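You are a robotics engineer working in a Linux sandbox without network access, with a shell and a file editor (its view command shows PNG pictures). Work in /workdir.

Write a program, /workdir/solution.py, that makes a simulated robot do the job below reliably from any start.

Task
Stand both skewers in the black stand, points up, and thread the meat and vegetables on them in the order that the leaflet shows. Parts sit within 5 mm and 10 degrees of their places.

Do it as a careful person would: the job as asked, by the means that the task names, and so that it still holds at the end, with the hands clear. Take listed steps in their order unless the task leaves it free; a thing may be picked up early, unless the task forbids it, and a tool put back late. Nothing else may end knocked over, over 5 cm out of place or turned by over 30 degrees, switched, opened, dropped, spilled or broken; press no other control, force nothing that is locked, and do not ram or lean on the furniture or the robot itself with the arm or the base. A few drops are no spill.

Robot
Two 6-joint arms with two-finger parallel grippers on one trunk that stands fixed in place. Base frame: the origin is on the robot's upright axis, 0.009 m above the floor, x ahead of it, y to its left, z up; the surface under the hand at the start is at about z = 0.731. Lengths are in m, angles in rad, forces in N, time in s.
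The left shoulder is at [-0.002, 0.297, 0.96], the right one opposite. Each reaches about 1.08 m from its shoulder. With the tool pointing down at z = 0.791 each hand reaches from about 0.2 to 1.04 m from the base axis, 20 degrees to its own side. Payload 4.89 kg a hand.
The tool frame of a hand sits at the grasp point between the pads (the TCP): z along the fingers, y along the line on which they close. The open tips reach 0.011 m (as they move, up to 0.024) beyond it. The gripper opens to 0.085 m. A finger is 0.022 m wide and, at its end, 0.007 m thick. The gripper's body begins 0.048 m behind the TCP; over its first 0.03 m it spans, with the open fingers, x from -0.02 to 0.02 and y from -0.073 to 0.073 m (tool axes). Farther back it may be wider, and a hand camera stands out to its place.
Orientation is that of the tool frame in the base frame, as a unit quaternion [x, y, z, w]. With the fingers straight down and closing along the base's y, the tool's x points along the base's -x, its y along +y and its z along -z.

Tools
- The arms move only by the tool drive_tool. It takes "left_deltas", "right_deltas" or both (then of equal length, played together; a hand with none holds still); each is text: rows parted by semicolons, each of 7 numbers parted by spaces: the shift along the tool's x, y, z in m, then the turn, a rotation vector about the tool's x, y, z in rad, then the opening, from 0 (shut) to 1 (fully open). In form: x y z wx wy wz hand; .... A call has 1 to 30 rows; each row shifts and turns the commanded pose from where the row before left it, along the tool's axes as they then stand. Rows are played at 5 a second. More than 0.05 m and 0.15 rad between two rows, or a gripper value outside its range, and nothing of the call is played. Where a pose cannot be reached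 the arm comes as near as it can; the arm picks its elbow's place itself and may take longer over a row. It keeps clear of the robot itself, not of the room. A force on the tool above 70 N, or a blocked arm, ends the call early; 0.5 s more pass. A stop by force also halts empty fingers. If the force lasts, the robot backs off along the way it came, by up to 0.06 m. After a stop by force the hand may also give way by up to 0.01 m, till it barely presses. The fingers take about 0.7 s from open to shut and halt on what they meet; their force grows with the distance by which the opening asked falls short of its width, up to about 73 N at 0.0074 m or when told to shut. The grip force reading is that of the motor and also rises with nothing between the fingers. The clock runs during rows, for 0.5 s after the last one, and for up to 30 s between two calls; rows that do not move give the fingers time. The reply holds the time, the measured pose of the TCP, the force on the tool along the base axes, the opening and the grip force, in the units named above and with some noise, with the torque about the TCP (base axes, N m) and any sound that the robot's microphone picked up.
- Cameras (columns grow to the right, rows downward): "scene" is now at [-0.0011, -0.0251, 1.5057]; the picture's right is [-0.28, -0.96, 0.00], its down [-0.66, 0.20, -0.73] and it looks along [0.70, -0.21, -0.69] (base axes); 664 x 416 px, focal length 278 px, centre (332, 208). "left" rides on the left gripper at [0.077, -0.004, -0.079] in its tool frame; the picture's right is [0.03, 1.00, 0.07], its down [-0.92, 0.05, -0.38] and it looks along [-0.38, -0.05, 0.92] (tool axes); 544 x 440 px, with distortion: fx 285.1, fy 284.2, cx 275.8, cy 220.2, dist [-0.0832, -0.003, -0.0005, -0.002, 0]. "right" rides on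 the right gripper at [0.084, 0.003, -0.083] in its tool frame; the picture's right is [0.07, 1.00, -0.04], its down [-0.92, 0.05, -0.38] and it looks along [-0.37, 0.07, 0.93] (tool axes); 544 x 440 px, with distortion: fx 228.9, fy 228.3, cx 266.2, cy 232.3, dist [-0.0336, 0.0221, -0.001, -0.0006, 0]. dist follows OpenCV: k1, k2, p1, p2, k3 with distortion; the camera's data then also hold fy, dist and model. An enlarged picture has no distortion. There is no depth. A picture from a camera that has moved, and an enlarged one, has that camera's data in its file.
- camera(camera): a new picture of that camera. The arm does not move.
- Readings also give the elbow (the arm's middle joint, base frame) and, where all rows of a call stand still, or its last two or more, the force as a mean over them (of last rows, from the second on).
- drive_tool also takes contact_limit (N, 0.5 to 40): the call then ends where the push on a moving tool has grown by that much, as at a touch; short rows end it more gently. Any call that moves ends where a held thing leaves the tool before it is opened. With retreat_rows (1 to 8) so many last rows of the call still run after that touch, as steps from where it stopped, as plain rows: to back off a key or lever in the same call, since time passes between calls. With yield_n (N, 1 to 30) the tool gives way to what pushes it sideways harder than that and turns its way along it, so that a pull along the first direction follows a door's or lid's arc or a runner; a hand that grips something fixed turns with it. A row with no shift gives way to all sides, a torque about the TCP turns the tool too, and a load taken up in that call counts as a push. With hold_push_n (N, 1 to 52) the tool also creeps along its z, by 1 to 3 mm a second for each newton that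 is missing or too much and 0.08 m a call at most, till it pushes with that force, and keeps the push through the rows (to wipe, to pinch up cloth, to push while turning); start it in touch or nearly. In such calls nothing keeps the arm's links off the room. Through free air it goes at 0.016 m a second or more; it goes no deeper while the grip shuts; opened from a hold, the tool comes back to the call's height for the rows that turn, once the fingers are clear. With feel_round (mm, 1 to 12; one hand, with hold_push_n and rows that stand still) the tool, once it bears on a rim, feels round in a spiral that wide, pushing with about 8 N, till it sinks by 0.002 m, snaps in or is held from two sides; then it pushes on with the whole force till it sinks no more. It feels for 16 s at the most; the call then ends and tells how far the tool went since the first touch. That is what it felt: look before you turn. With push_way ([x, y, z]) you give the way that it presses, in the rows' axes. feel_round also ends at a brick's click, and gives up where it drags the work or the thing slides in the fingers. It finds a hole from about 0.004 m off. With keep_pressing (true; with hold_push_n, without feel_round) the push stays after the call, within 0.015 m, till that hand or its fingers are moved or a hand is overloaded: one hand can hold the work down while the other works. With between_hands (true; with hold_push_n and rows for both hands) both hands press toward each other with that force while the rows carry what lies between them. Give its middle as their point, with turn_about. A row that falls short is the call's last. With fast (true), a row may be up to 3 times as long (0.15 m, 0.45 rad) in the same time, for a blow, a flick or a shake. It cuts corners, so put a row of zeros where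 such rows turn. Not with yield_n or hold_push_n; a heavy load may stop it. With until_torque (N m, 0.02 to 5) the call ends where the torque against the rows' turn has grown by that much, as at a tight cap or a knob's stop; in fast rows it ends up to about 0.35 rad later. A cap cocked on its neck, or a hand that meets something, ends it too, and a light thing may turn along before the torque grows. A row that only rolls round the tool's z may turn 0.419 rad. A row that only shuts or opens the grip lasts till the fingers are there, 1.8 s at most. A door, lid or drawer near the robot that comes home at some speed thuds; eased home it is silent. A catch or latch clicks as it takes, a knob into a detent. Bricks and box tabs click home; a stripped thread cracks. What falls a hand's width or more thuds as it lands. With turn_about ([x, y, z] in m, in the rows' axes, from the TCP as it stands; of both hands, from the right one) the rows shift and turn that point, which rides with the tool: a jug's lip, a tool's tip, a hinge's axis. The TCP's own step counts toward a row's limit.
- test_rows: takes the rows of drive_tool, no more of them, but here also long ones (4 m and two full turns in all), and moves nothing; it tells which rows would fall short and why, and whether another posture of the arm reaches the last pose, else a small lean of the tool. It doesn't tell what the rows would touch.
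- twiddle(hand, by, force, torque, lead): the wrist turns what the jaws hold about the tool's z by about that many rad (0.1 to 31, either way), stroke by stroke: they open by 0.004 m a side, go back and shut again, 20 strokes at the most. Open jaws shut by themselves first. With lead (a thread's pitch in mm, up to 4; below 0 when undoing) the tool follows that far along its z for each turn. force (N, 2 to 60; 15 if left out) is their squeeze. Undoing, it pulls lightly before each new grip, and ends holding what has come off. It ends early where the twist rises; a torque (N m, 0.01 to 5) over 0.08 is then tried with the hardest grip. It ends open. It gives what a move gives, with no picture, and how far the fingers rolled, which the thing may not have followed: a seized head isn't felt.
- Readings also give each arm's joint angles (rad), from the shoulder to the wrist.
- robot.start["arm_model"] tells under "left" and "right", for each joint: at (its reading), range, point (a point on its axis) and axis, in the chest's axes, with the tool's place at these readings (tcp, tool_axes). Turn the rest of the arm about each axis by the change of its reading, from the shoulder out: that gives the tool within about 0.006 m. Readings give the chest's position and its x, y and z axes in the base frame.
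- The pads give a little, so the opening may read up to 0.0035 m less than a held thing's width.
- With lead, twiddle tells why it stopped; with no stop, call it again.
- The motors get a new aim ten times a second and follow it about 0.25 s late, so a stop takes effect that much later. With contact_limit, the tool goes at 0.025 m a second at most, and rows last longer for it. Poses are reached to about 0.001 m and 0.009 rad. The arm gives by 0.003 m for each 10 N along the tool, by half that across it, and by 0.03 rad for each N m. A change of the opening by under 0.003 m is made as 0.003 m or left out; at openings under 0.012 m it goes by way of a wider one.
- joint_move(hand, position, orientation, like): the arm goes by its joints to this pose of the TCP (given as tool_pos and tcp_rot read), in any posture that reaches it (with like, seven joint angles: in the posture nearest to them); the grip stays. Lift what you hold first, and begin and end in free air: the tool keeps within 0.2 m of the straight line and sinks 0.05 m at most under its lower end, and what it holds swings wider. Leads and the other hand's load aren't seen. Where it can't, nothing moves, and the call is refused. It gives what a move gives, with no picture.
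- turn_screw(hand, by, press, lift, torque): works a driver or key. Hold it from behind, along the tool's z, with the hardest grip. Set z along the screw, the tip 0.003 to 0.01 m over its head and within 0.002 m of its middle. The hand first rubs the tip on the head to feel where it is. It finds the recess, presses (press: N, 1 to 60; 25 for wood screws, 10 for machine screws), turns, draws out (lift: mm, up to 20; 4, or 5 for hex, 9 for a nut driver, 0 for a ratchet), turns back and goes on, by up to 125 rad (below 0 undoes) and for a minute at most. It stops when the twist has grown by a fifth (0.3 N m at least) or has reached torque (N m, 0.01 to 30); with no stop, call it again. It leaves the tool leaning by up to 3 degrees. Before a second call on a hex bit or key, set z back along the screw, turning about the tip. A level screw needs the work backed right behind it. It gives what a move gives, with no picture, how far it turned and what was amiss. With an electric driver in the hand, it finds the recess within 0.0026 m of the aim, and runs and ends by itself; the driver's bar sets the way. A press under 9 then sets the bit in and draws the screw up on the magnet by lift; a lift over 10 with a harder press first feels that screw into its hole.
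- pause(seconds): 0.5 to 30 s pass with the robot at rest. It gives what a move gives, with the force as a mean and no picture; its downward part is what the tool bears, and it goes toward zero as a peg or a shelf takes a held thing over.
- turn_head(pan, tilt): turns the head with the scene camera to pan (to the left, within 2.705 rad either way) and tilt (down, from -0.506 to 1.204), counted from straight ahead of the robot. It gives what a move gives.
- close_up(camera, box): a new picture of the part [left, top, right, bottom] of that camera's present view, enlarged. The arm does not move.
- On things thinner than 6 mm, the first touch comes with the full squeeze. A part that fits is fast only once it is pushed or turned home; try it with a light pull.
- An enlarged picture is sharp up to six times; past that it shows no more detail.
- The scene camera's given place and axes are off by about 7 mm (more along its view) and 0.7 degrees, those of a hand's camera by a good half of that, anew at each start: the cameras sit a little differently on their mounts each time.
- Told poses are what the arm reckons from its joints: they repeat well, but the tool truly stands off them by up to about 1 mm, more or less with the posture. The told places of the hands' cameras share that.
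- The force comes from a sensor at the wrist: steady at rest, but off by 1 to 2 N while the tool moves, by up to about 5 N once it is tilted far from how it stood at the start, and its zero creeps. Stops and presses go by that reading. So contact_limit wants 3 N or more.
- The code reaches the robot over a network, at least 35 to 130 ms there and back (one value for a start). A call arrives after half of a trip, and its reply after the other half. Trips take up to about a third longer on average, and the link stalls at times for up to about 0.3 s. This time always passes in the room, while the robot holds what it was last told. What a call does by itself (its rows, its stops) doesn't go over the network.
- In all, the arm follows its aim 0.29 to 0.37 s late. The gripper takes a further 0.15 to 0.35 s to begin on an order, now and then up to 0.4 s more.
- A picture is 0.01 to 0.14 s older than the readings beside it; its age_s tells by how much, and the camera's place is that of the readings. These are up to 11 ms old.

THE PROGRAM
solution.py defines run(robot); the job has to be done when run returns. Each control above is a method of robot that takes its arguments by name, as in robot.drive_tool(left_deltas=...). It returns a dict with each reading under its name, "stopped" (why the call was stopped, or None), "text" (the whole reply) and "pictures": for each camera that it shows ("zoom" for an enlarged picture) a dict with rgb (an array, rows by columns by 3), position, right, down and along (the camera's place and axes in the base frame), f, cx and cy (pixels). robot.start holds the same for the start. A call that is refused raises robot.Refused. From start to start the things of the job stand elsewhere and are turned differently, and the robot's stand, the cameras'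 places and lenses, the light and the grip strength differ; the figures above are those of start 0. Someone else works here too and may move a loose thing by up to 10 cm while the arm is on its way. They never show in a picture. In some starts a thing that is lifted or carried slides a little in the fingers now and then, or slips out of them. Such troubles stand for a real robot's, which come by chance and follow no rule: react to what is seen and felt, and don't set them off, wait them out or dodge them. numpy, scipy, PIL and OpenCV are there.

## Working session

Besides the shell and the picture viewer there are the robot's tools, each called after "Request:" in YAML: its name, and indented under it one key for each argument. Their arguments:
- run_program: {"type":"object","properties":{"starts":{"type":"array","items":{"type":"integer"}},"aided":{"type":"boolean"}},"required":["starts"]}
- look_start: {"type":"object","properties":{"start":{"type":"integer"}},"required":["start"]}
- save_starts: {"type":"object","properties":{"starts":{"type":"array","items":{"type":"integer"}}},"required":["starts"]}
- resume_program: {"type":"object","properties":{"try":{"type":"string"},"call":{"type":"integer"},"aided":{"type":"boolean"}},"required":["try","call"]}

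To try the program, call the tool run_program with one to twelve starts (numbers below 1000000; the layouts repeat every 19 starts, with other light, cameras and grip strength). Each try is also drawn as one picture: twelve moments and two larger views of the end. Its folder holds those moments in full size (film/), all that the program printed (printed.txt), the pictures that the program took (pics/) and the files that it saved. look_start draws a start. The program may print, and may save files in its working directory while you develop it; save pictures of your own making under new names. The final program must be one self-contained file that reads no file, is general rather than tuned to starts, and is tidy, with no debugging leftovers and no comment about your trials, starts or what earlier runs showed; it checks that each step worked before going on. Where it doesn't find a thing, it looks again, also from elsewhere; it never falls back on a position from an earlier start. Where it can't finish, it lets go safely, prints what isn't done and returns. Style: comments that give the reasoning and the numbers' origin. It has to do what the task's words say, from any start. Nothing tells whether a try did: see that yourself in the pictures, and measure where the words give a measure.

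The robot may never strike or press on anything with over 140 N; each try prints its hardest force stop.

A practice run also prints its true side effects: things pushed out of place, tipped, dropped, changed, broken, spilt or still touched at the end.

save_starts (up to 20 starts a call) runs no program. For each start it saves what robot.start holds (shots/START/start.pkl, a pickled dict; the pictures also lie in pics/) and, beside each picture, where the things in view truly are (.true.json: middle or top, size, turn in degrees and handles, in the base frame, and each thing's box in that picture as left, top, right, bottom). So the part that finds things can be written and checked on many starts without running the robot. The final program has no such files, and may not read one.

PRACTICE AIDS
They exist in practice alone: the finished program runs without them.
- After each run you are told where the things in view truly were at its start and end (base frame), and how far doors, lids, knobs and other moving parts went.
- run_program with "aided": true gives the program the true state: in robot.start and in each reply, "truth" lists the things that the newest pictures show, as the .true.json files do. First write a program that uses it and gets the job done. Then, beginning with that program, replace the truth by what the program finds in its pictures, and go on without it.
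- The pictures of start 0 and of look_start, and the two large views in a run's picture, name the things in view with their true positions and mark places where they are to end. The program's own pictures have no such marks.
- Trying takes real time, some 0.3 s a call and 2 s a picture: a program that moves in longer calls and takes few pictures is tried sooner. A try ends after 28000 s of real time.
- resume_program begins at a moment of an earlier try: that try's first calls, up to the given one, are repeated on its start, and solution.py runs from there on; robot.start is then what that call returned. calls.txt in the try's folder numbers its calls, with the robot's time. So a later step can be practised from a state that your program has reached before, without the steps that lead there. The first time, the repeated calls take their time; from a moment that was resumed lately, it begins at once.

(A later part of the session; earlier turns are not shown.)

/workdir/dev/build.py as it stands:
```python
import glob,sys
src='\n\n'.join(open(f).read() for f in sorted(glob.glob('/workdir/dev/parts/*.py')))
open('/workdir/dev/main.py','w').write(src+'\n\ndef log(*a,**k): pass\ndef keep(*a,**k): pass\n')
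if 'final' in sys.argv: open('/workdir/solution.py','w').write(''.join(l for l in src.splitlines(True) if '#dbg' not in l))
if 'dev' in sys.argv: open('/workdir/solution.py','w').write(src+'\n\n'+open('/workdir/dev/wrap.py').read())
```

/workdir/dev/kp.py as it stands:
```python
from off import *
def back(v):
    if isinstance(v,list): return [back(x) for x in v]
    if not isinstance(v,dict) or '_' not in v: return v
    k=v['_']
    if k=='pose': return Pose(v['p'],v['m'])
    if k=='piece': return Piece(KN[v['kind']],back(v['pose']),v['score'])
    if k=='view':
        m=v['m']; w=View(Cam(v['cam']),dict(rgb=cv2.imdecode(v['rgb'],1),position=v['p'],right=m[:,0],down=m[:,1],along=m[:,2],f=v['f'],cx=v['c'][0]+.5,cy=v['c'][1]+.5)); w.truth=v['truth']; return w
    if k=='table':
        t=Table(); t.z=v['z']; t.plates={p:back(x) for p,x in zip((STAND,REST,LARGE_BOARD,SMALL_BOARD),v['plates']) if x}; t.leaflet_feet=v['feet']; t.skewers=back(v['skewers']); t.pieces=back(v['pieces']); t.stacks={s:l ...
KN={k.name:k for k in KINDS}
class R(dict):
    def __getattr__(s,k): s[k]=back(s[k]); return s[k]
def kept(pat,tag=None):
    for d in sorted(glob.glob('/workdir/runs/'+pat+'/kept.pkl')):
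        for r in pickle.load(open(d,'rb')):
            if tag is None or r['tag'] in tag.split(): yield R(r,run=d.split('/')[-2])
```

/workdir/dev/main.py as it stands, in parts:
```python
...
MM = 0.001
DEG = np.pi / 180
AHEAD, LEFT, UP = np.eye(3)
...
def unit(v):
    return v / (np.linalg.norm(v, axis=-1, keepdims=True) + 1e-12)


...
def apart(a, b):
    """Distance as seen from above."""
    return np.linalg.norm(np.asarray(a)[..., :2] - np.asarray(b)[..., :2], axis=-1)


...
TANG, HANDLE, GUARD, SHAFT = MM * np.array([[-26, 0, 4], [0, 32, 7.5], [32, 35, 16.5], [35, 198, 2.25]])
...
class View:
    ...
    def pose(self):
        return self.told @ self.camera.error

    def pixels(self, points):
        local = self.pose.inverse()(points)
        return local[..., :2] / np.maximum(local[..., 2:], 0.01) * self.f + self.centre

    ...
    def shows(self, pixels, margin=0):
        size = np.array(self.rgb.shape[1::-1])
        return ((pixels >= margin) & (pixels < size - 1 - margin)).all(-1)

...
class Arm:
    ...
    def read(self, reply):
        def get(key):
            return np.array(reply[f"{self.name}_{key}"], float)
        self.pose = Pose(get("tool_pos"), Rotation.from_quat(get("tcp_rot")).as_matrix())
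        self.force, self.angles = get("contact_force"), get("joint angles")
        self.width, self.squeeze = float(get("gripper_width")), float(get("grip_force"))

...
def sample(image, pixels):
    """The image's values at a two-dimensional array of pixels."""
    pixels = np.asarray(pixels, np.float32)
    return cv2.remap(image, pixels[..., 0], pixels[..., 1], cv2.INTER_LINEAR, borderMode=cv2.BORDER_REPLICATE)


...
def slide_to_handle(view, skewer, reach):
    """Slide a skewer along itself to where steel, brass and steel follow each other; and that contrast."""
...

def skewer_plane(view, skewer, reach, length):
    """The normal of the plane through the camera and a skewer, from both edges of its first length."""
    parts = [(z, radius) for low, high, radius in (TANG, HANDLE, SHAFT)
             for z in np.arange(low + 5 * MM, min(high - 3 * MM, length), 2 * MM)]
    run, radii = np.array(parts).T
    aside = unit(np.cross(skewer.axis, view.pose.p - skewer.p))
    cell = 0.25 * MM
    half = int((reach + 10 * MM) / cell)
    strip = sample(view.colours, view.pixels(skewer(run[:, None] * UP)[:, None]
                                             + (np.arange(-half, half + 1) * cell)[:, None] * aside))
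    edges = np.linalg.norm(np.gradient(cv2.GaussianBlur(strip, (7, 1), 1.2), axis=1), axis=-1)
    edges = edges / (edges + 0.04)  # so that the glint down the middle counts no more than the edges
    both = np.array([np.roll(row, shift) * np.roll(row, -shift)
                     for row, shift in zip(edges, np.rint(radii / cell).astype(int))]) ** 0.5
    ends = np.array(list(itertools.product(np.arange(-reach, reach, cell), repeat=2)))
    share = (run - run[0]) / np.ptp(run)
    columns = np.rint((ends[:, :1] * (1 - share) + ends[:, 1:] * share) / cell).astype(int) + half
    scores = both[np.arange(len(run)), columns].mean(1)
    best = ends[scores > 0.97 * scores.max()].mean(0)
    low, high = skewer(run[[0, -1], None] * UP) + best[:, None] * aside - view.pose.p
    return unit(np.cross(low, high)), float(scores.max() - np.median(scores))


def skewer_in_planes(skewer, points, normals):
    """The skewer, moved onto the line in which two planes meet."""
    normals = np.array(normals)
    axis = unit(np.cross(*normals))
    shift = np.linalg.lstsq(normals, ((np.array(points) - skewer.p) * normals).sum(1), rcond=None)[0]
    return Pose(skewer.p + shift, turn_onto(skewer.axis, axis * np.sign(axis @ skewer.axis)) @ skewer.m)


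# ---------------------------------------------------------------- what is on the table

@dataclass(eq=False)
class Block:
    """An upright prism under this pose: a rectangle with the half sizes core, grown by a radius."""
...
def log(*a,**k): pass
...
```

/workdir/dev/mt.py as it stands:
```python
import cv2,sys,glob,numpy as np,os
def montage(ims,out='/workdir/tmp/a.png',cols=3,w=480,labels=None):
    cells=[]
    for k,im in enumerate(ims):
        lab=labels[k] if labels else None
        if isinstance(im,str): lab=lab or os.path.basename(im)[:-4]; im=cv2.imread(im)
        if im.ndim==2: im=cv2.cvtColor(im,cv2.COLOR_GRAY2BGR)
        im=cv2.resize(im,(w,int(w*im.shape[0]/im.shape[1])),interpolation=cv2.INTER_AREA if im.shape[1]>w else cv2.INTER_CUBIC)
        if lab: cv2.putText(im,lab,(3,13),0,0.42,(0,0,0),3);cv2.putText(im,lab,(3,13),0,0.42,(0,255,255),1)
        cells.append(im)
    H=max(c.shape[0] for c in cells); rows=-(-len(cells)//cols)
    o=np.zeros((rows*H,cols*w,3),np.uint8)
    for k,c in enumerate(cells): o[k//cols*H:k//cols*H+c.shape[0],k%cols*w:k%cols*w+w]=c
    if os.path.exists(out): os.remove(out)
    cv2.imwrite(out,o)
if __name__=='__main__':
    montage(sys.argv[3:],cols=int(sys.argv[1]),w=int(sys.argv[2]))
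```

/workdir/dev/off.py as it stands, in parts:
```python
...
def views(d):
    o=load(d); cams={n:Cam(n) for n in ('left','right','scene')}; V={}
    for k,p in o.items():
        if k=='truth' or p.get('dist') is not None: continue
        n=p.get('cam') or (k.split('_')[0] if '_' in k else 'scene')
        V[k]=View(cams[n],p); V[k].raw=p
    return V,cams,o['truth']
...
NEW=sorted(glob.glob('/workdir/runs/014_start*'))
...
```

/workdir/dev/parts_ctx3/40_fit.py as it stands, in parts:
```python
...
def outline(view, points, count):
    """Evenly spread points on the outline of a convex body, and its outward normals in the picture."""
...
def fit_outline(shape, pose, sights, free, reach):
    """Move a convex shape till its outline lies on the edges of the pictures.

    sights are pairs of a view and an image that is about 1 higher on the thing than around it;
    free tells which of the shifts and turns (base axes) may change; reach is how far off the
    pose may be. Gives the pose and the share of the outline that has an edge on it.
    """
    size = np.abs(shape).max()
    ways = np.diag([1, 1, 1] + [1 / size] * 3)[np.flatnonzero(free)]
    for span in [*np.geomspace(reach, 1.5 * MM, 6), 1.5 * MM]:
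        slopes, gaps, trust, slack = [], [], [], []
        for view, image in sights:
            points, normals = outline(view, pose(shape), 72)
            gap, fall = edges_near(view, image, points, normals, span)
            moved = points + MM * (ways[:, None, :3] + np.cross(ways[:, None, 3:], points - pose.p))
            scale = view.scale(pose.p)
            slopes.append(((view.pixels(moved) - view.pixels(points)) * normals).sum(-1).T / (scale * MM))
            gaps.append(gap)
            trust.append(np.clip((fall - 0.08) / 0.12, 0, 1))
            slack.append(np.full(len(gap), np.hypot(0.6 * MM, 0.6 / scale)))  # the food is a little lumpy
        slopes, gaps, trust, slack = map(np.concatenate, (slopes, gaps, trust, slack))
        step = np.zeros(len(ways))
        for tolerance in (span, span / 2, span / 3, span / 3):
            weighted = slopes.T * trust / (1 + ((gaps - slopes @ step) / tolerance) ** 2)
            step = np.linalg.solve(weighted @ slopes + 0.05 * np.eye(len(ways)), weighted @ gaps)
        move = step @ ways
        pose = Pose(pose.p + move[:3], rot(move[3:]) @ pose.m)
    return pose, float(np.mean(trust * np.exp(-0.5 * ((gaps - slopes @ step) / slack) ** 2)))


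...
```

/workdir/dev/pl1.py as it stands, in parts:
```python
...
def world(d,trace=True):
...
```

View /workdir/tmp/a.png

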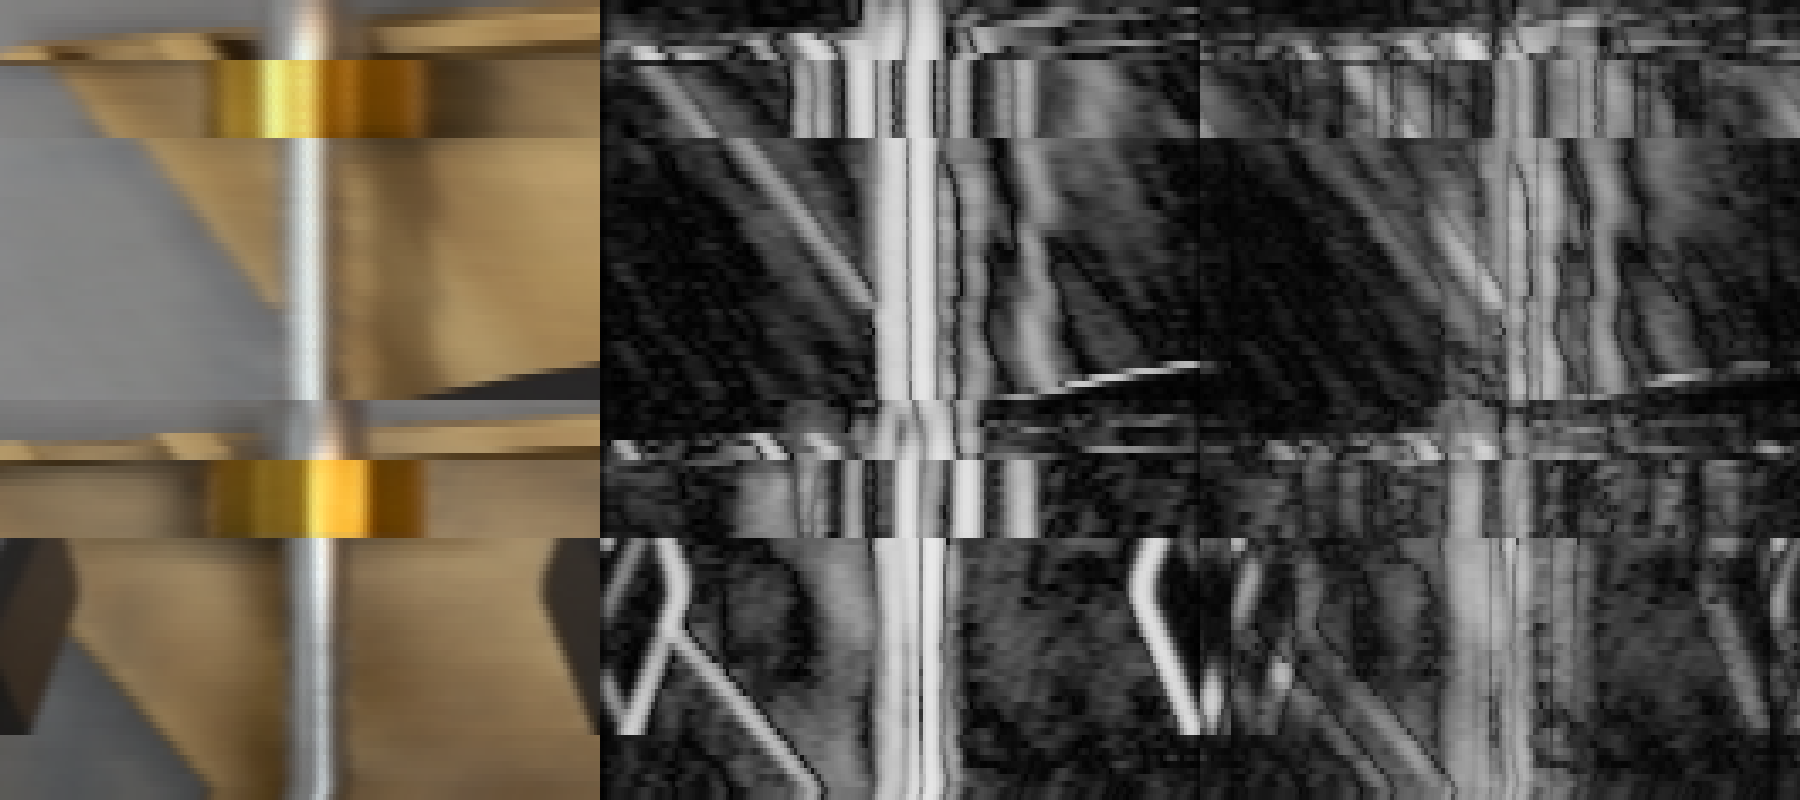

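```bash
cd /workdir/dev; python - <<'E'
p='parts/50_find.py'; s=open(p).read()
a=s.index('def skewer_plane'); b=s.index('def skewer_in_planes')
s=s[:a]+'''def skewer_plane(view, skewer, reach, length):
    """The normal of the plane through the camera and a skewer, and how clearly the skewer shows.

    The brass handle gives its place. The shaft gives only its direction, as the glint on it is off its middle.
    """
    aside, cell = unit(np.cross(skewer.axis, view.pose.p - skewer.p)), 0.25 * MM
    across = np.arange(-reach - 11 * MM, reach + 11 * MM, cell)

    def strip(run):
        return sample(view.colours, view.pixels(skewer(run[:, None] * UP)[:, None] + across[:, None] * aside))

    grip = np.arange(3, 18) * MM
    colours = strip(grip)
    brass = np.clip(1 - 3 * colours[..., 2] / (colours.sum(-1) + 1e-3), 0, 1).mean(0)  # it has hardly any blue
    inside = HANDLE[2] - np.abs(np.arange(-40, 41) * cell)
    contrast = np.convolve(brass, np.sign(inside) * np.where(inside > 2.5 * MM, 0.25, 1) - 0.25 * (inside < 0), "same") / 25
    middle = across[np.argmax(contrast * (np.abs(across) < reach))]

    run = np.arange(SHAFT[0] + 12 * MM, length, 2 * MM)
    light = cv2.GaussianBlur(strip(run)[..., 2], (21, 1), MM / cell)
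    rises = [light - np.roll(light, shift, axis=1) for shift in (-14, 14)]
    ridge = np.maximum(np.maximum(np.minimum(*rises), -np.maximum(*rises)), 0)
    ridge /= ridge + 0.2
    lines = np.array(list(itertools.product(middle + np.arange(-6, 7) * cell, np.arange(-reach, reach, cell))))
    share = (run - grip.mean()) / (length - grip.mean())
    columns = np.rint((lines[:, :1] * (1 - share) + lines[:, 1:] * share - across[0]) / cell).astype(int)
    scores = ridge[np.arange(len(run)), columns].mean(1)
    first, last = lines[scores > 0.97 * scores.max()].mean(0)
    low = skewer(grip.mean() * UP) + middle * aside
    high = skewer(length * UP) + (middle + last - first) * aside
    log('  plane', view.camera.name, middle / MM, (first - middle) / MM, (last - first) / MM, contrast.max(), scores.max())  #dbg
    return unit(np.cross(low - view.pose.p, high - view.pose.p)), float(min(contrast.max(), scores.max()))


'''+s[b:]
open(p,'w').write(s)
E
python build.py dev; cat > sk4.py <<'E'
from pl1 import *
from kp import kept
import main
for r in kept('015*','take_skewer'):
    N,q=zip(*(skewer_plane(v,r.skewer,.012,.12) for v in r.views)); s=skewer_in_planes(r.skewer,[v.pose.p for v in r.views],N); s,c=slide_to_handle(r.views[1],s,.012); print(q,c,s.axis*100,(s(UP*.086)-[0.748, -0.177, 0.758])*1000)
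for d in NEW:
    V,T,t=world(d,False); o=d[-2:]
    for sk in t.skewers[:2]:
        x=min([x for x in T if 'steel' in x['name']],key=lambda x:apart(sk(UP*.086),x['centre']))
        for k in ('tile1','right_rest0','right_rest1','left_rest0'):
            if k in V:
                n,q=skewer_plane(V[k],sk,.012,.12); o+=' %.2f/%+.1f/%+.1f'%(q,(x['centre']-V[k].pose.p)@n*1000,n@sk.axis/DEG)
        o+=' |'
    print(o)
E
python sk4.py
```

```text
(0.4082205739617348, 0.5741098536550999) 0.9037311043386567 [ -1.78 -99.98   0.41] [0.46 1.1  1.24]
10 0.25/+0.4/+0.1 0.26/-6.8/+0.9 0.42/+0.7/+0.0 0.24/+4.9/-6.0 | 0.50/-0.6/-0.2 0.40/-0.5/+0.1 0.39/-0.7/+0.1 0.45/+0.5/+0.0 |
12 0.37/+0.3/+0.1 0.31/-0.4/+0.2 0.43/-0.1/+0.1 0.11/+1.6/-7.2 | 0.25/+0.4/+1.4 0.33/+0.6/+0.9 0.42/+0.9/+0.6 0.14/-7.5/+1.3 |
13 0.28/-0.0/+0.7 0.31/+0.1/+0.4 0.28/+2.8/-0.6 0.09/+12.0/-0.8 | 0.44/+0.4/+0.5 0.44/+0.4/+0.4 0.36/+0.4/+0.4 0.46/-0.2/+0.5 |
14 0.25/-1.5/+4.1 0.29/+0.0/+0.1 0.43/+0.1/+0.3 0.02/-0.6/+7.5 | 0.30/+0.6/+0.2 0.31/-0.7/-0.3 0.39/-0.9/-0.3 0.02/-0.8/+7.9 |
15 0.49/+0.3/-0.0 0.50/+0.8/-0.1 0.15/+0.1/-0.5 0.48/+0.1/-0.6 | 0.36/-1.1/+4.8 0.03/+2.8/+2.6 0.03/+8.9/+4.9 0.38/+0.1/-0.9 |
17 0.26/-2.1/+4.1 0.22/+0.3/+0.3 0.34/+0.1/+0.1 0.24/-6.1/+2.1 | 0.30/-0.4/+0.3 0.31/+0.2/+0.1 0.30/-0.3/+0.1 0.08/+1.7/+0.4 |
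28 0.37/-2.1/+3.6 0.19/+3.8/+8.1 0.36/+1.3/+0.0 0.33/-7.3/+1.1 | 0.34/+0.1/+0.4 0.51/+0.8/+0.1 0.65/+0.6/+0.4 0.30/+0.1/+6.9 |
t6 0.33/+0.2/+1.0 0.45/-0.0/+0.6 0.48/+0.1/+0.2 0.20/-1.5/+6.3 | 0.51/-0.2/-0.2 0.54/-0.1/+0.4 0.60/+0.1/+0.6 0.55/+1.1/+0.5 |
t7 0.35/+0.8/-0.3 0.45/+0.6/+0.0 0.24/+0.3/-0.2 0.06/-1.8/+4.5 | 0.28/+0.3/+0.1 0.55/+0.2/+0.3 0.63/+0.4/+0.5 0.53/+0.4/+0.2 |
```

Request:
run_program:
  starts: [0]
  aided: true

```text
start 0: the program ran to its end; ended at 122 s after 81 calls; force stops 0; side effects: st skewer1 is still touched; picture: runs/016_start0/film.png
truly, at the start (base frame, m): skewer stand middle [0.874, -0.188, 0.749], turned -102.0 degrees; steel skewer middle [0.685, -0.169, 0.758], turned 172.0 degrees; steel skewer middle [0.748, -0.177, 0.758], turned -176.0 degrees; red onion round middle [0.916, -0.496, 0.739], turned 24.0 degrees; lamb cube middle [0.781, 0.137, 0.745], turned -162.0 degrees; green pepper chunk middle [0.722, -0.564, 0.751], turned -19.0 degrees; lamb cube middle [0.681, -0.01, 0.745], turned 63.0 degrees; small tomato middle [0.927, -0.652, 0.747], turned -102.0 degrees; aubergine round middle [0.695, -0.513, 0.754], turned -8.0 degrees; kofte ball middle [0.828, -0.004, 0.753], turned 148.0 degrees; aubergine round middle [0.757, -0.352, 0.754], turned 172.0 degrees; kofte ball middle [0.932, -0.028, 0.749], turned -121.0 degrees; small tomato middle [0.919, -0.581, 0.747], turned 91.0 degrees; vegetable board middle [0.765, -0.457, 0.736], turned -99.0 degrees; skewer rest middle [0.719, -0.152, 0.746], turned -103.0 degrees
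truly, at the end (base frame, m): skewer stand middle [0.874, -0.188, 0.749], turned -102.0 degrees; steel skewer middle [0.685, -0.169, 0.758], turned 172.0 degrees; steel skewer middle [0.885, -0.136, 0.892], turned 71.0 degrees; red onion round middle [0.916, -0.496, 0.739], turned 24.0 degrees; lamb cube middle [0.781, 0.137, 0.745], turned -162.0 degrees; green pepper chunk middle [0.722, -0.564, 0.751], turned -19.0 degrees; lamb cube middle [0.681, -0.01, 0.745], turned 63.0 degrees; small tomato middle [0.927, -0.652, 0.747], turned -102.0 degrees; aubergine round middle [0.695, -0.513, 0.754], turned -8.0 degrees; kofte ball middle [0.828, -0.004, 0.753], turned 148.0 degrees; aubergine round middle [0.757, -0.352, 0.754], turned 172.0 degrees; kofte ball middle [0.932, -0.028, 0.749], turned -121.0 degrees; small tomato middle [0.919, -0.581, 0.747], turned 91.0 degrees; skewer rest middle [0.719, -0.152, 0.746], turned -103.0 degrees; meat board middle [0.906, 0.083, 0.736], turned -92.0 degrees; kebab leaflet middle [1.121, 0.089, 0.864], turned -96.0 degrees
   6.5 stand 0.7 
  91.7 stand 0.935 
  91.7 ready 0.496 [ 0.874 -0.188  0.731] 156 ([-0.  -2.3 -3.3] [-1.3  2.5  4.9] [ 0.6 -1.4 -5.4]) | err [-0.5  0.   0.2] tilt 0
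  91.7 stand 0.92 
  91.7 skewer seen 0.87 [ 0.751 -0.091  0.758] [-0.017 -1.     0.   ] 
  91.7 skewer seen 0.736 [ 0.705 -0.086  0.758] [-0.225 -0.974  0.   ] 
 105.6   plane right 1 -0.323 -0.173 0.409 0.741 
 105.6   plane right 0.75 0.0597 0.112 0.575 0.747 
 105.6 skewer (0.409 0.575) 0.941 [-0.018 -1.     0.005] | err [ 0.7  2.  -0.1] tilt 90
 111.0 shut 0 0.0047 70.2 [-0.9  0.2  1.1] 
 122.2 stand by right 0.166 [-0.2  2.4  0. ] 
ution.py", line 1291, in run
    try: _run(Spy())
         ~~~~^^^^^^^
  File "solution.py", line 1247, in run
    Cook(robot).work()
    ~~~~~~~~~~~~~~~~^^
  File "solution.py", line 1242, in work
    step(side)
    ~~~~^^^^^^
  File "solution.py", line 1053, in stand_skewer
    self.insert(hold.arm, side, self.take_skewer(hold, skewer))
    ~~~~~~~~~~~^^^^^^^^^^^^^^^^^^^^^^^^^^^^^^^^^^^^^^^^^^^^^^^^
  File "solution.py", line 1099, in insert
    table.plates[STAND] = self.stand_as_seen(near)
                          ~~~~~~~~~~~~~~~~~~^^^^^^
  File "solution.py", line 980, in stand_as_seen
    raise Setback("the stand is not where it was")
<run_path>.Setback: the stand is not where it was

 122.2 end; real 84.8 cpu 5.46
```

```bash
cd /workdir; ls runs/016_start0/ runs/016_start0/film; f=$(ls runs/016_start0/pics/*.png | tail -1); python dev/mt.py 2 700 $f $(ls runs/016_start0/film/* | tail -3)
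```

```text
runs/016_start0/:
calls.txt
film
film.png
kept.pkl
pics
printed.txt
solution.py

runs/016_start0/film:
00_0s.png
01_13s.png
02_22s.png
03_33s.png
04_50s.png
05_55s.png
06_70s.png
07_76s.png
08_92s.png
09_106s.png
10_113s.png
11_122s.png
```

View /workdir/tmp/a.png

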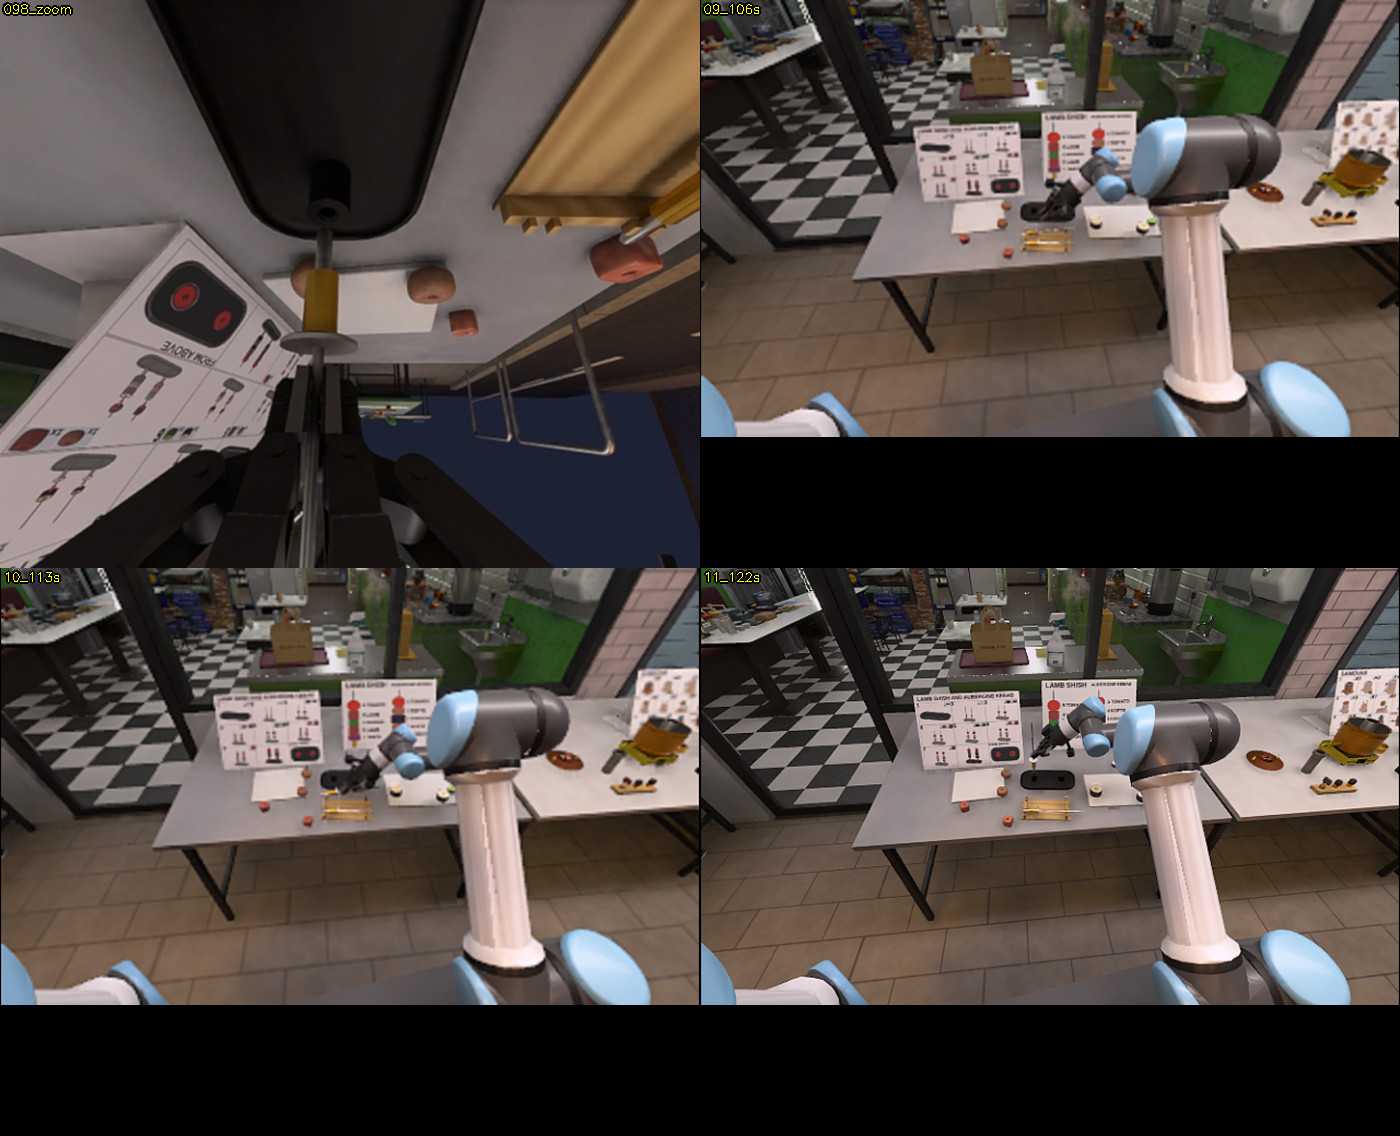

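```bash
cd /workdir/dev; python - <<'E'
p='parts/50_find.py'; s=open(p).read()
a=s.index('    inside = HANDLE[2]'); b=s.index('    low = skewer(grip.mean()')
s=s[:a]+'''    inner, outer = (int(edge / cell) for edge in (HANDLE[2] - MM, HANDLE[2] + MM))
    contrast = np.minimum(*(np.roll(brass, way * inner) - np.roll(brass, way * outer) for way in (-1, 1)))

    run = np.arange(SHAFT[0] + 12 * MM, length, 2 * MM)
    light = cv2.GaussianBlur(strip(run)[..., 2], (21, 1), MM / cell)
    rises = [light - np.roll(light, shift, axis=1) for shift in (-14, 14)]
    ridge = np.maximum(np.maximum(np.minimum(*rises), -np.maximum(*rises)), 0)
    ridge /= ridge + 0.2
    lines = np.array(list(itertools.product(np.flatnonzero(np.abs(across) < reach), repeat=2)))
    share = (run - grip.mean()) / (length - grip.mean())
    columns = np.rint(lines[:, :1] * (1 - share) + lines[:, 1:] * share).astype(int)
    about = np.arange(-6, 7)
    scores = ridge[np.arange(len(run)), columns].mean(1) + contrast[lines[:, :1] + about].max(1)
    first, last = across[lines[scores > 0.985 * scores.max()]].mean(0)
    near = lines[scores.argmax(), 0] + about
    middle = across[near[contrast[near].argmax()]]
'''+s[b:]
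s=s.replace("contrast.max(), scores.max())  #dbg","contrast[near].max(), scores.max())  #dbg").replace("float(min(contrast.max(), scores.max()))","float(scores.max())")
s=s.replace("    colours = strip(grip)\n","    colours = cv2.GaussianBlur(strip(grip), (11, 1), 2)\n")
open(p,'w').write(s)
p='parts/40_fit.py'; s=open(p).read()
s=s.replace("        slopes, gaps, trust, slack = [], [], [], []\n","        slopes, gaps, trust, slack, shown = [], [], [], [], 0\n")
s=s.replace("outline(view, pose(shape), 72)\n","outline(view, pose(shape), 72 if size < 0.05 else 160)\n            shown += view.shows(view.pixels(points)).sum()\n")
s=s.replace("float(np.mean(trust * np.exp(-0.5 * ((gaps - slopes @ step) / slack) ** 2)))","float(trust @ np.exp(-0.5 * ((gaps - slopes @ step) / slack) ** 2)) / max(shown, 50)")
s=s.replace("the share of the outline that has an edge on it","the share of its outline in view that has an edge on it")
open(p,'w').write(s)
E
python build.py dev; python sk4.py
```

```text
(0.9996819496154785, 1.0644952058792114) 0.9477866338729222 [ -1.88 -99.98  -0.03] [0.63 1.35 0.43]
10 0.82/+0.4/+0.0 0.86/+1.3/-0.0 0.98/+0.6/+0.2 0.76/+1.5/+0.2 | 0.99/-0.9/-0.2 0.95/+0.4/-0.2 1.00/-0.3/-0.2 1.01/+1.0/-0.1 |
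12 0.70/+0.8/-0.1 0.81/-0.2/+0.2 0.99/-0.4/-0.0 0.63/+0.5/-0.4 | 0.79/+1.7/+0.4 0.87/+0.8/+0.8 0.89/+0.7/+0.8 0.67/-3.8/+1.3 |
13 0.79/-0.1/+0.2 0.83/+0.7/+0.4 0.69/+1.0/-0.3 0.08/+12.7/+0.1 | 0.73/+0.1/+0.5 0.90/+1.2/+0.4 0.85/+0.3/+0.4 0.91/+0.5/+0.4 |
14 0.75/+0.9/+0.3 0.75/-0.1/+0.2 0.75/-0.3/+0.4 0.02/+10.1/+1.5 | 0.61/+1.8/+0.1 0.76/-0.5/-0.5 0.78/-1.4/-0.3 0.64/-0.7/-0.3 |
15 0.69/+1.4/-0.3 0.99/+1.1/-0.0 0.44/+0.2/-0.2 1.05/+0.1/-0.6 | 0.87/+2.1/-0.7 0.05/+2.8/-6.0 0.17/+9.0/+4.1 0.92/+0.5/-0.9 |
17 0.71/+0.3/+0.2 0.84/+0.7/+0.2 0.88/-0.3/+0.2 0.70/+2.5/+0.1 | 0.44/+1.3/+0.2 0.90/+0.7/+0.0 0.83/-0.4/+0.1 0.56/+2.4/+1.1 |
28 0.82/+0.2/-0.3 0.50/+1.4/-0.2 0.75/+1.3/-0.1 0.87/+0.3/-0.3 | 0.61/+1.0/+0.3 0.82/+1.2/+0.1 1.11/+0.8/+0.3 0.72/+0.4/+0.2 |
t6 0.87/+1.3/+0.4 1.02/+0.4/+0.5 0.94/+0.7/-0.0 0.74/+0.6/+0.5 | 0.83/-0.1/+0.1 0.88/+0.2/+0.2 1.16/+0.2/+0.5 0.86/+1.6/+0.3 |
t7 0.79/+0.7/-0.3 0.98/+0.4/+0.1 0.80/+0.7/-0.1 0.36/+1.4/-0.3 | 0.64/+0.0/+0.1 0.88/+1.0/+0.3 1.10/+0.5/+0.5 0.84/+1.2/+0.3 |
```

Request:
run_program:
  starts: [0]
  aided: true

```text
start 0: the program ran to its end; ended at 798 s after 499 calls; force stops 0; side effects: st kofte1 broken; st tomato1 broken; picture: runs/017_start0/film.png
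truly, at the start (base frame, m): skewer stand middle [0.874, -0.188, 0.749], turned -102.0 degrees; steel skewer middle [0.685, -0.169, 0.758], turned 172.0 degrees; steel skewer middle [0.748, -0.177, 0.758], turned -176.0 degrees; red onion round middle [0.916, -0.496, 0.739], turned 24.0 degrees; lamb cube middle [0.781, 0.137, 0.745], turned -162.0 degrees; green pepper chunk middle [0.722, -0.564, 0.751], turned -19.0 degrees; lamb cube middle [0.681, -0.01, 0.745], turned 63.0 degrees; small tomato middle [0.927, -0.652, 0.747], turned -102.0 degrees; aubergine round middle [0.695, -0.513, 0.754], turned -8.0 degrees; kofte ball middle [0.828, -0.004, 0.753], turned 148.0 degrees; aubergine round middle [0.757, -0.352, 0.754], turned 172.0 degrees; kofte ball middle [0.932, -0.028, 0.749], turned -121.0 degrees; small tomato middle [0.919, -0.581, 0.747], turned 91.0 degrees; vegetable board middle [0.765, -0.457, 0.736], turned -99.0 degrees; skewer rest middle [0.719, -0.152, 0.746], turned -103.0 degrees
truly, at the end (base frame, m): skewer stand middle [0.874, -0.188, 0.749], turned -102.0 degrees; steel skewer middle [0.885, -0.134, 0.853], turned 71.0 degrees; steel skewer middle [0.862, -0.242, 0.853], turned 64.0 degrees; red onion round middle [0.884, -0.135, 0.81], turned 7.0 degrees; lamb cube middle [0.884, -0.134, 0.88], turned 167.0 degrees; green pepper chunk middle [0.885, -0.135, 0.856], turned -108.0 degrees; lamb cube middle [0.885, -0.134, 0.832], turned 79.0 degrees; small tomato middle [0.885, -0.133, 0.91], turned -119.0 degrees; aubergine round middle [0.862, -0.243, 0.865], turned -15.0 degrees; kofte ball middle [0.861, -0.243, 0.84], turned 100.0 degrees; aubergine round middle [0.863, -0.242, 0.815], turned 154.0 degrees; kofte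 ball middle [0.861, -0.241, 0.89], turned -87.0 degrees; small tomato middle [0.862, -0.241, 0.918], turned 83.0 degrees
  > drive_tool stopped in row 5 (right hand): the held thing left the tool; the commanded pose is now the measured one 
 573.6 pinch -1.2 0.1 4.2 
 579.7 stand by right 0.474 [0.034 0.585 0.   ] 
 582.7 in hand 0.678 [-0.059 -0.456  0.   ] 3.9 | err [0.8 0.1 0.1] tilt 0
 594.5 seated [-0.773 -0.237 -0.274] [-1.   0.1  1.2] 3.5 
 602.2 stand 0.829 
 610.7 inspect kofte 0.63 0.848 [-0.036 -0.486  0.873] | err [0.3 0.6 0.5] tilt 30
 615.1 last look right 10.3 -15.2 0.698 [0.427 0.51  0.   ] | err [ 0.8  1.1 -0.7] tilt 30
 621.4 pinch -0.3 0.4 1.3 
 625.1    > drive_tool stopped in row 5 (right hand): the held thing left the tool; the commanded pose is now the measured one 
 625.1 pinch -1.2 0.8 0.1 
 628.9 pinch -2.1 -1.6 1.7 
 632.4    > drive_tool stopped in row 5 (right hand): the held thing left the tool; the commanded pose is now the measured one 
 632.4 pinch -3 -0.4 0 
 635.9    > drive_tool stopped in row 5 (right hand): the held thing left the tool; the commanded pose is now the measured one 
 635.9 pinch -3.9 -3.1 2.6 
 639.6    > drive_tool stopped in row 5 (right hand): the held thing left the tool; the commanded pose is now the measured one 
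 639.6 pinch -4.8 1.2 1.8 
 643.2 pinch -5.7 -4.3 7.3 
 650.4 stand by right 0.596 [0.936 0.808 0.   ] 
 653.2 in hand 0.591 [ 3.8 -1.6  0. ] 7 | err [ 2.1 -1.  -0.2] tilt 1
 664.1 seated [ 0.344 -0.823 -0.89 ] [-1.2  0.1  2. ] 6.7 
 671.8 stand 0.832 
 682.5 inspect tomato 0.933 0.972 [-0.016 -0.008  1.   ] | err [0.2 0.5 1.4] tilt 0
 685.8 last look right 0.237 5 0.945 [0.275 0.063 0.   ] | err [ 0.4  0.6 -0. ] tilt 0
 693.0 pinch -0.3 0.297 3.7 
 705.3 stand by right 0.512 [0.524 0.61  0.   ] 
 709.1 in hand 0.67 [ 0.145 -0.487  0.   ] 3 | err [ 0.8 -0.2 -0.8] tilt 0
 720.4 seated [ 0.236 -0.482 -0.198] [-1.  -0.4  1.1] 3.2 
 728.7 stand 0.835 
 739.7 inspect tomato 0.915 0.967 [-0.017 -0.006  1.   ] | err [0.  0.5 1.5] tilt 0
 743.0 last look right 0.172 -5 0.944 [ 0.079 -0.391  0.   ] | err [ 0.1  0.1 -0. ] tilt 0
 749.4 pinch -0.3 0.297 1.8 
 753.1    > drive_tool stopped in row 5 (right hand): the held thing left the tool; the commanded pose is now the measured one 
 753.1 pinch -1.2 -1.3 0.1 
 756.8 pinch -2.1 -2.1 0 
 760.9 pinch -3 -2.8 1.1 
 764.7 pinch -3.9 -3.2 3.3 
 776.8 stand by right 0.603 [1.106 0.742 0.   ] 
 779.8 in hand 0.722 [ 0.684 -0.362  0.   ] 2.6 | err [0.9 0.1 0.1] tilt 0
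 790.3 seated [-0.213 -0.236 -0.026] [-0.9 -0.7  1.6] 3.2 
 797.5 stand 0.835 
 797.5 end; real 688 cpu 23.6
```

```bash
cd /workdir; head -n 125 runs/017_start0/printed.txt | sed 's/drive_tool stopped in row . (right hand): the held thing left the tool.*/LEFT/' | cut -c1-140; sed -n '478,490p' runs/017_start0/calls.txt | cut -c1-200
```

```text
   6.5 stand 0.698 
  43.8 refused 3 it found no way there; nothing moved 
  91.8 stand 0.938 
  91.8 ready 0.766 [ 0.874 -0.188  0.731] 157 ([-0.7 -0.9 -3.5] [-1.2  2.4  4.8] [ 0.7 -1.6 -5.4]) | err [-0.3 -0.1 -0. ] tilt 0
  91.8 stand 0.916 
  91.8 skewer seen 0.908 [ 0.751 -0.091  0.758] [-0.017 -1.     0.   ] 
  91.8 skewer seen 0.731 [ 0.705 -0.086  0.758] [-0.225 -0.974  0.   ] 
 106.5   plane right -0.25 -0.0625 0.922 0.168 0.936 
 106.5   plane right -0.25 0.231 0.583 0.427 1.17 
 106.5 skewer (0.936 1.17) 0.97 [-0.23  -0.973 -0.008] | err [ 0.4  0.7 -0.5] tilt 90
 111.9 shut 0 0.0047 69.8 [-0.9 -0.4  0.5] 
 122.8 stand by right 0.459 [-0.1  1.8  0. ] 
 122.8 stand by scene 0.916 [ 0.5 -1.9  0. ] 
 122.8   plane scene -1 0.23 2.39 0.409 0.905 
 122.8 held 0.905 [0.283 1.104 0.014] [-0.003 -0.012  1.   ] | err [ 0.6  1.3 -0.7] tilt 0
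 128.3 inserted -1.25 [-1.  -0.5  0.7] 
 135.9 stand 0.908 
 135.9 skewer seen 0.924 [ 0.751 -0.091  0.758] [-0.017 -1.     0.   ] 
 147.0   plane right 1 -0.359 0.147 0.252 0.992 
 147.0   plane right 1 0 0.25 0.311 1.05 
 147.0 skewer (0.992 1.05) 0.946 [-0.02  -1.     0.001] | err [ 0.8  1.7 -0.1] tilt 90
 152.6 shut 0 0.0047 70.2 [-1.   0.1  1.1] 
 163.2 stand by right 0.69 [0.2 1.7 0. ] 
 163.2 stand by scene 0.914 [ 0.2 -1.8  0. ] 
 163.2   plane scene -0.25 0.82 -0.688 0.397 0.939 
 163.2 held 0.939 [-0.155  0.259 -0.   ] [0.001 0.002 1.   ] | err [1.  1.  0.1] tilt 0
 168.5 inserted -0.344 [-0.6 -0.6  0.6] 
 176.9 stand 0.889 
 188.8 inspect onion 0.919 0.957 [ 0.021 -0.017  1.   ] | err [0.6 0.2 0.7] tilt 0
 192.0 last look right 0.176 5 0.97 [ 0.253 -0.507  0.   ] | err [ 0.8 -0.3 -0. ] tilt 0
 198.2 pinch -0.3 -0.408 0 
 201.8 pinch -1.2 -0.808 3 
 213.6 stand by right 0.682 [-0.023  0.532  0.   ] 
 216.6 in hand 0.942 [ 0.233 -0.233  0.   ] 2.4 | err [ 0.5  0.  -0.4] tilt 0
 229.8 seated [-0.656 -0.186 -0.201] [-1.1  0.4  1. ] 2.7 
 237.6 stand 0.859 
 249.1 inspect aubergine 0.927 0.698 [ 0.011 -0.083  0.996] | err [-0.   1.1  0.6] tilt 0
 252.6 last look right 0.136 5 0.913 [ 0.328 -1.114  0.   ] | err [ 0.3 -0.  -0. ] tilt 0
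 259.3 pinch -0.3 0.21 0.5 
 263.0 pinch -1.2 -0.19 2.4 
 266.6 pinch -2.1 -0.49 7.8 
 270.4 refused 3 it found no way there; nothing moved 
 279.9 stand by right 0.644 [0.39  1.005 0.   ] 
 282.9 in hand 0.75 [-0.064 -1.105  0.   ] 8.2 | err [ 0.5 -0.2  0.8] tilt 0
 296.6 seated [-0.419  0.338  0.191] [-0.7  0.   1.5] 7.7 
 304.4 stand 0.833 
 313.1 inspect lamb 0.844 0.807 [0.03  0.01  0.999] | err [-0.3  0.2  1. ] tilt 0
 316.6 last look right 0.735 -29.7 0.845 [0.17  0.132 0.   ] | err [-0.2  0.3 -0. ] tilt 0
 323.1 pinch -0.3 0.1 0.2 
 326.6 pinch -1.2 -0.2 2.3 
 330.2    > LEFT
 330.2 pinch -2.1 6.4 1.4 
 333.9 pinch -3 -0.6 9.4 
 340.2 stand by right 0.607 [0.279 0.594 0.   ] 
 343.2 in hand 0.744 [ 0.597 -0.911  0.   ] 9.3 | err [ 0.7 -0.1  0.1] tilt 0
 356.8 seated [-0.501  0.265  0.435] [-1.5  0.3  1. ] 9.3 
 364.3 stand 0.828 
 375.6 inspect kofte 0.879 0.841 [ 0.003 -0.02   1.   ] | err [-0.6  1.4  0.3] tilt 0
 379.0 last look right 0.179 35 0.827 [ 0.17  -0.255  0.   ] | err [-0.4  1.2 -0. ] tilt 0
 385.5 pinch -0.3 0.406 1.3 
 388.9    > LEFT
 388.9 pinch -1.2 1.91 0.1 
 392.6 pinch -2.1 -1.59 3.3 
 404.5 stand by right 0.629 [0.687 0.632 0.   ] 
 409.0 in hand 0.711 [ 1.5 -0.9  0. ] 3.1 | err [ 1.6 -0.3 -0. ] tilt 0
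 422.1 seated [-0.144 -0.51  -0.108] [-1.2  0.4  1.2] 3.7 
 429.7 stand 0.831 
 438.6 inspect pepper 0.714 0.714 [ 0.035 -0.036  0.999] | err [0.9 1.2 0.4] tilt 0
 442.4 last look right 5.22 77.2 0.787 [ 0.152 -0.283  0.   ] | err [ 1.1  1.  -0. ] tilt 0
 448.7 pinch -0.3 -0.24 0.1 
 452.6 pinch -1.2 -1.04 0.9 
 456.2 pinch -2.1 -1.44 2.6 
 459.9 pinch -3 -1.84 3.9 
 463.6 refused 3 it found no way there; nothing moved 
 470.6 stand by right 0.526 [0.29  0.408 0.   ] 
 473.6 in hand 0.877 [ 0.036 -0.204  0.   ] 3.6 | err [ 0.8 -0.4 -0.3] tilt 0
 485.8 seated [ 0.358  0.345 -0.286] [-0.7 -0.1  1. ] 3.8 
 493.3 stand 0.827 
 504.4 inspect aubergine 0.929 0.786 [-0.026  0.003  1.   ] | err [ 0.5 -0.2 -0.6] tilt 0
 507.8 last look right 0.123 -5 0.925 [ 0.005 -0.09   0.   ] | err [ 0.6 -0.3 -0. ] tilt 0
 514.1 pinch -0.3 -0.19 0.5 
 517.6 pinch -1.2 -0.19 3.1 
 529.5 stand by right 0.552 [0.473 0.505 0.   ] 
 532.4 in hand 0.752 [-0.639 -0.326  0.   ] 3.2 | err [0.1 0.3 0.5] tilt 0
 544.2 seated [-0.975 -0.638 -0.324] [-1.   0.4  1.8] 3.5 
 551.6 stand 0.833 
 560.1 inspect lamb 0.788 0.826 [-0.011 -0.019  1.   ] | err [0.8 0.9 0.9] tilt 0
 563.6 last look right 0.231 18.9 0.808 [ 0.266 -0.21   0.   ] | err [ 1.   0.7 -0. ] tilt 0
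 570.1 pinch -0.3 0.1 1.7 
 573.6    > LEFT
 573.6 pinch -1.2 0.1 4.2 
 579.7 stand by right 0.474 [0.034 0.585 0.   ] 
 582.7 in hand 0.678 [-0.059 -0.456  0.   ] 3.9 | err [0.8 0.1 0.1] tilt 0
 594.5 seated [-0.773 -0.237 -0.274] [-1.   0.1  1.2] 3.5 
 602.2 stand 0.829 
 610.7 inspect kofte 0.63 0.848 [-0.036 -0.486  0.873] | err [0.3 0.6 0.5] tilt 30
 615.1 last look right 10.3 -15.2 0.698 [0.427 0.51  0.   ] | err [ 0.8  1.1 -0.7] tilt 30
 621.4 pinch -0.3 0.4 1.3 
 625.1    > LEFT
 625.1 pinch -1.2 0.8 0.1 
 628.9 pinch -2.1 -1.6 1.7 
 632.4    > LEFT
 632.4 pinch -3 -0.4 0 
 635.9    > LEFT
 635.9 pinch -3.9 -3.1 2.6 
 639.6    > LEFT
 639.6 pinch -4.8 1.2 1.8 
 643.2 pinch -5.7 -4.3 7.3 
 650.4 stand by right 0.596 [0.936 0.808 0.   ] 
 653.2 in hand 0.591 [ 3.8 -1.6  0. ] 7 | err [ 2.1 -1.  -0.2] tilt 1
 664.1 seated [ 0.344 -0.823 -0.89 ] [-1.2  0.1  2. ] 6.7 
 671.8 stand 0.832 
 682.5 inspect tomato 0.933 0.972 [-0.016 -0.008  1.   ] | err [0.2 0.5 1.4] tilt 0
 685.8 last look right 0.237 5 0.945 [0.275 0.063 0.   ] | err [ 0.4  0.6 -0. ] tilt 0
 693.0 pinch -0.3 0.297 3.7 
 705.3 stand by right 0.512 [0.524 0.61  0.   ] 
 709.1 in hand 0.67 [ 0.145 -0.487  0.   ] 3 | err [ 0.8 -0.2 -0.8] tilt 0
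 720.4 seated [ 0.236 -0.482 -0.198] [-1.  -0.4  1.1] 3.2 
 728.7 stand 0.835 
 739.7 inspect tomato 0.915 0.967 [-0.017 -0.006  1.   ] | err [0.  0.5 1.5] tilt 0
 743.0 last look right 0.172 -5 0.944 [ 0.079 -0.391  0.   ] | err [ 0.1  0.1 -0. ] tilt 0
 749.4 pinch -0.3 0.297 1.8 
 753.1    > LEFT
 753.1 pinch -1.2 -1.3 0.1 
 756.8 pinch -2.1 -2.1 0 
478 768.6 s drive_tool
479 776.0 s joint_move
480 776.8 s drive_tool
481 776.8 s close_up
482 778.3 s joint_move
483 779.8 s drive_tool
484 779.8 s close_up
485 780.9 s drive_tool
486 785.5 s drive_tool
487 787.1 s drive_tool
488 790.3 s drive_tool
489 792.4 s drive_tool
490 793.4 s drive_tool
```

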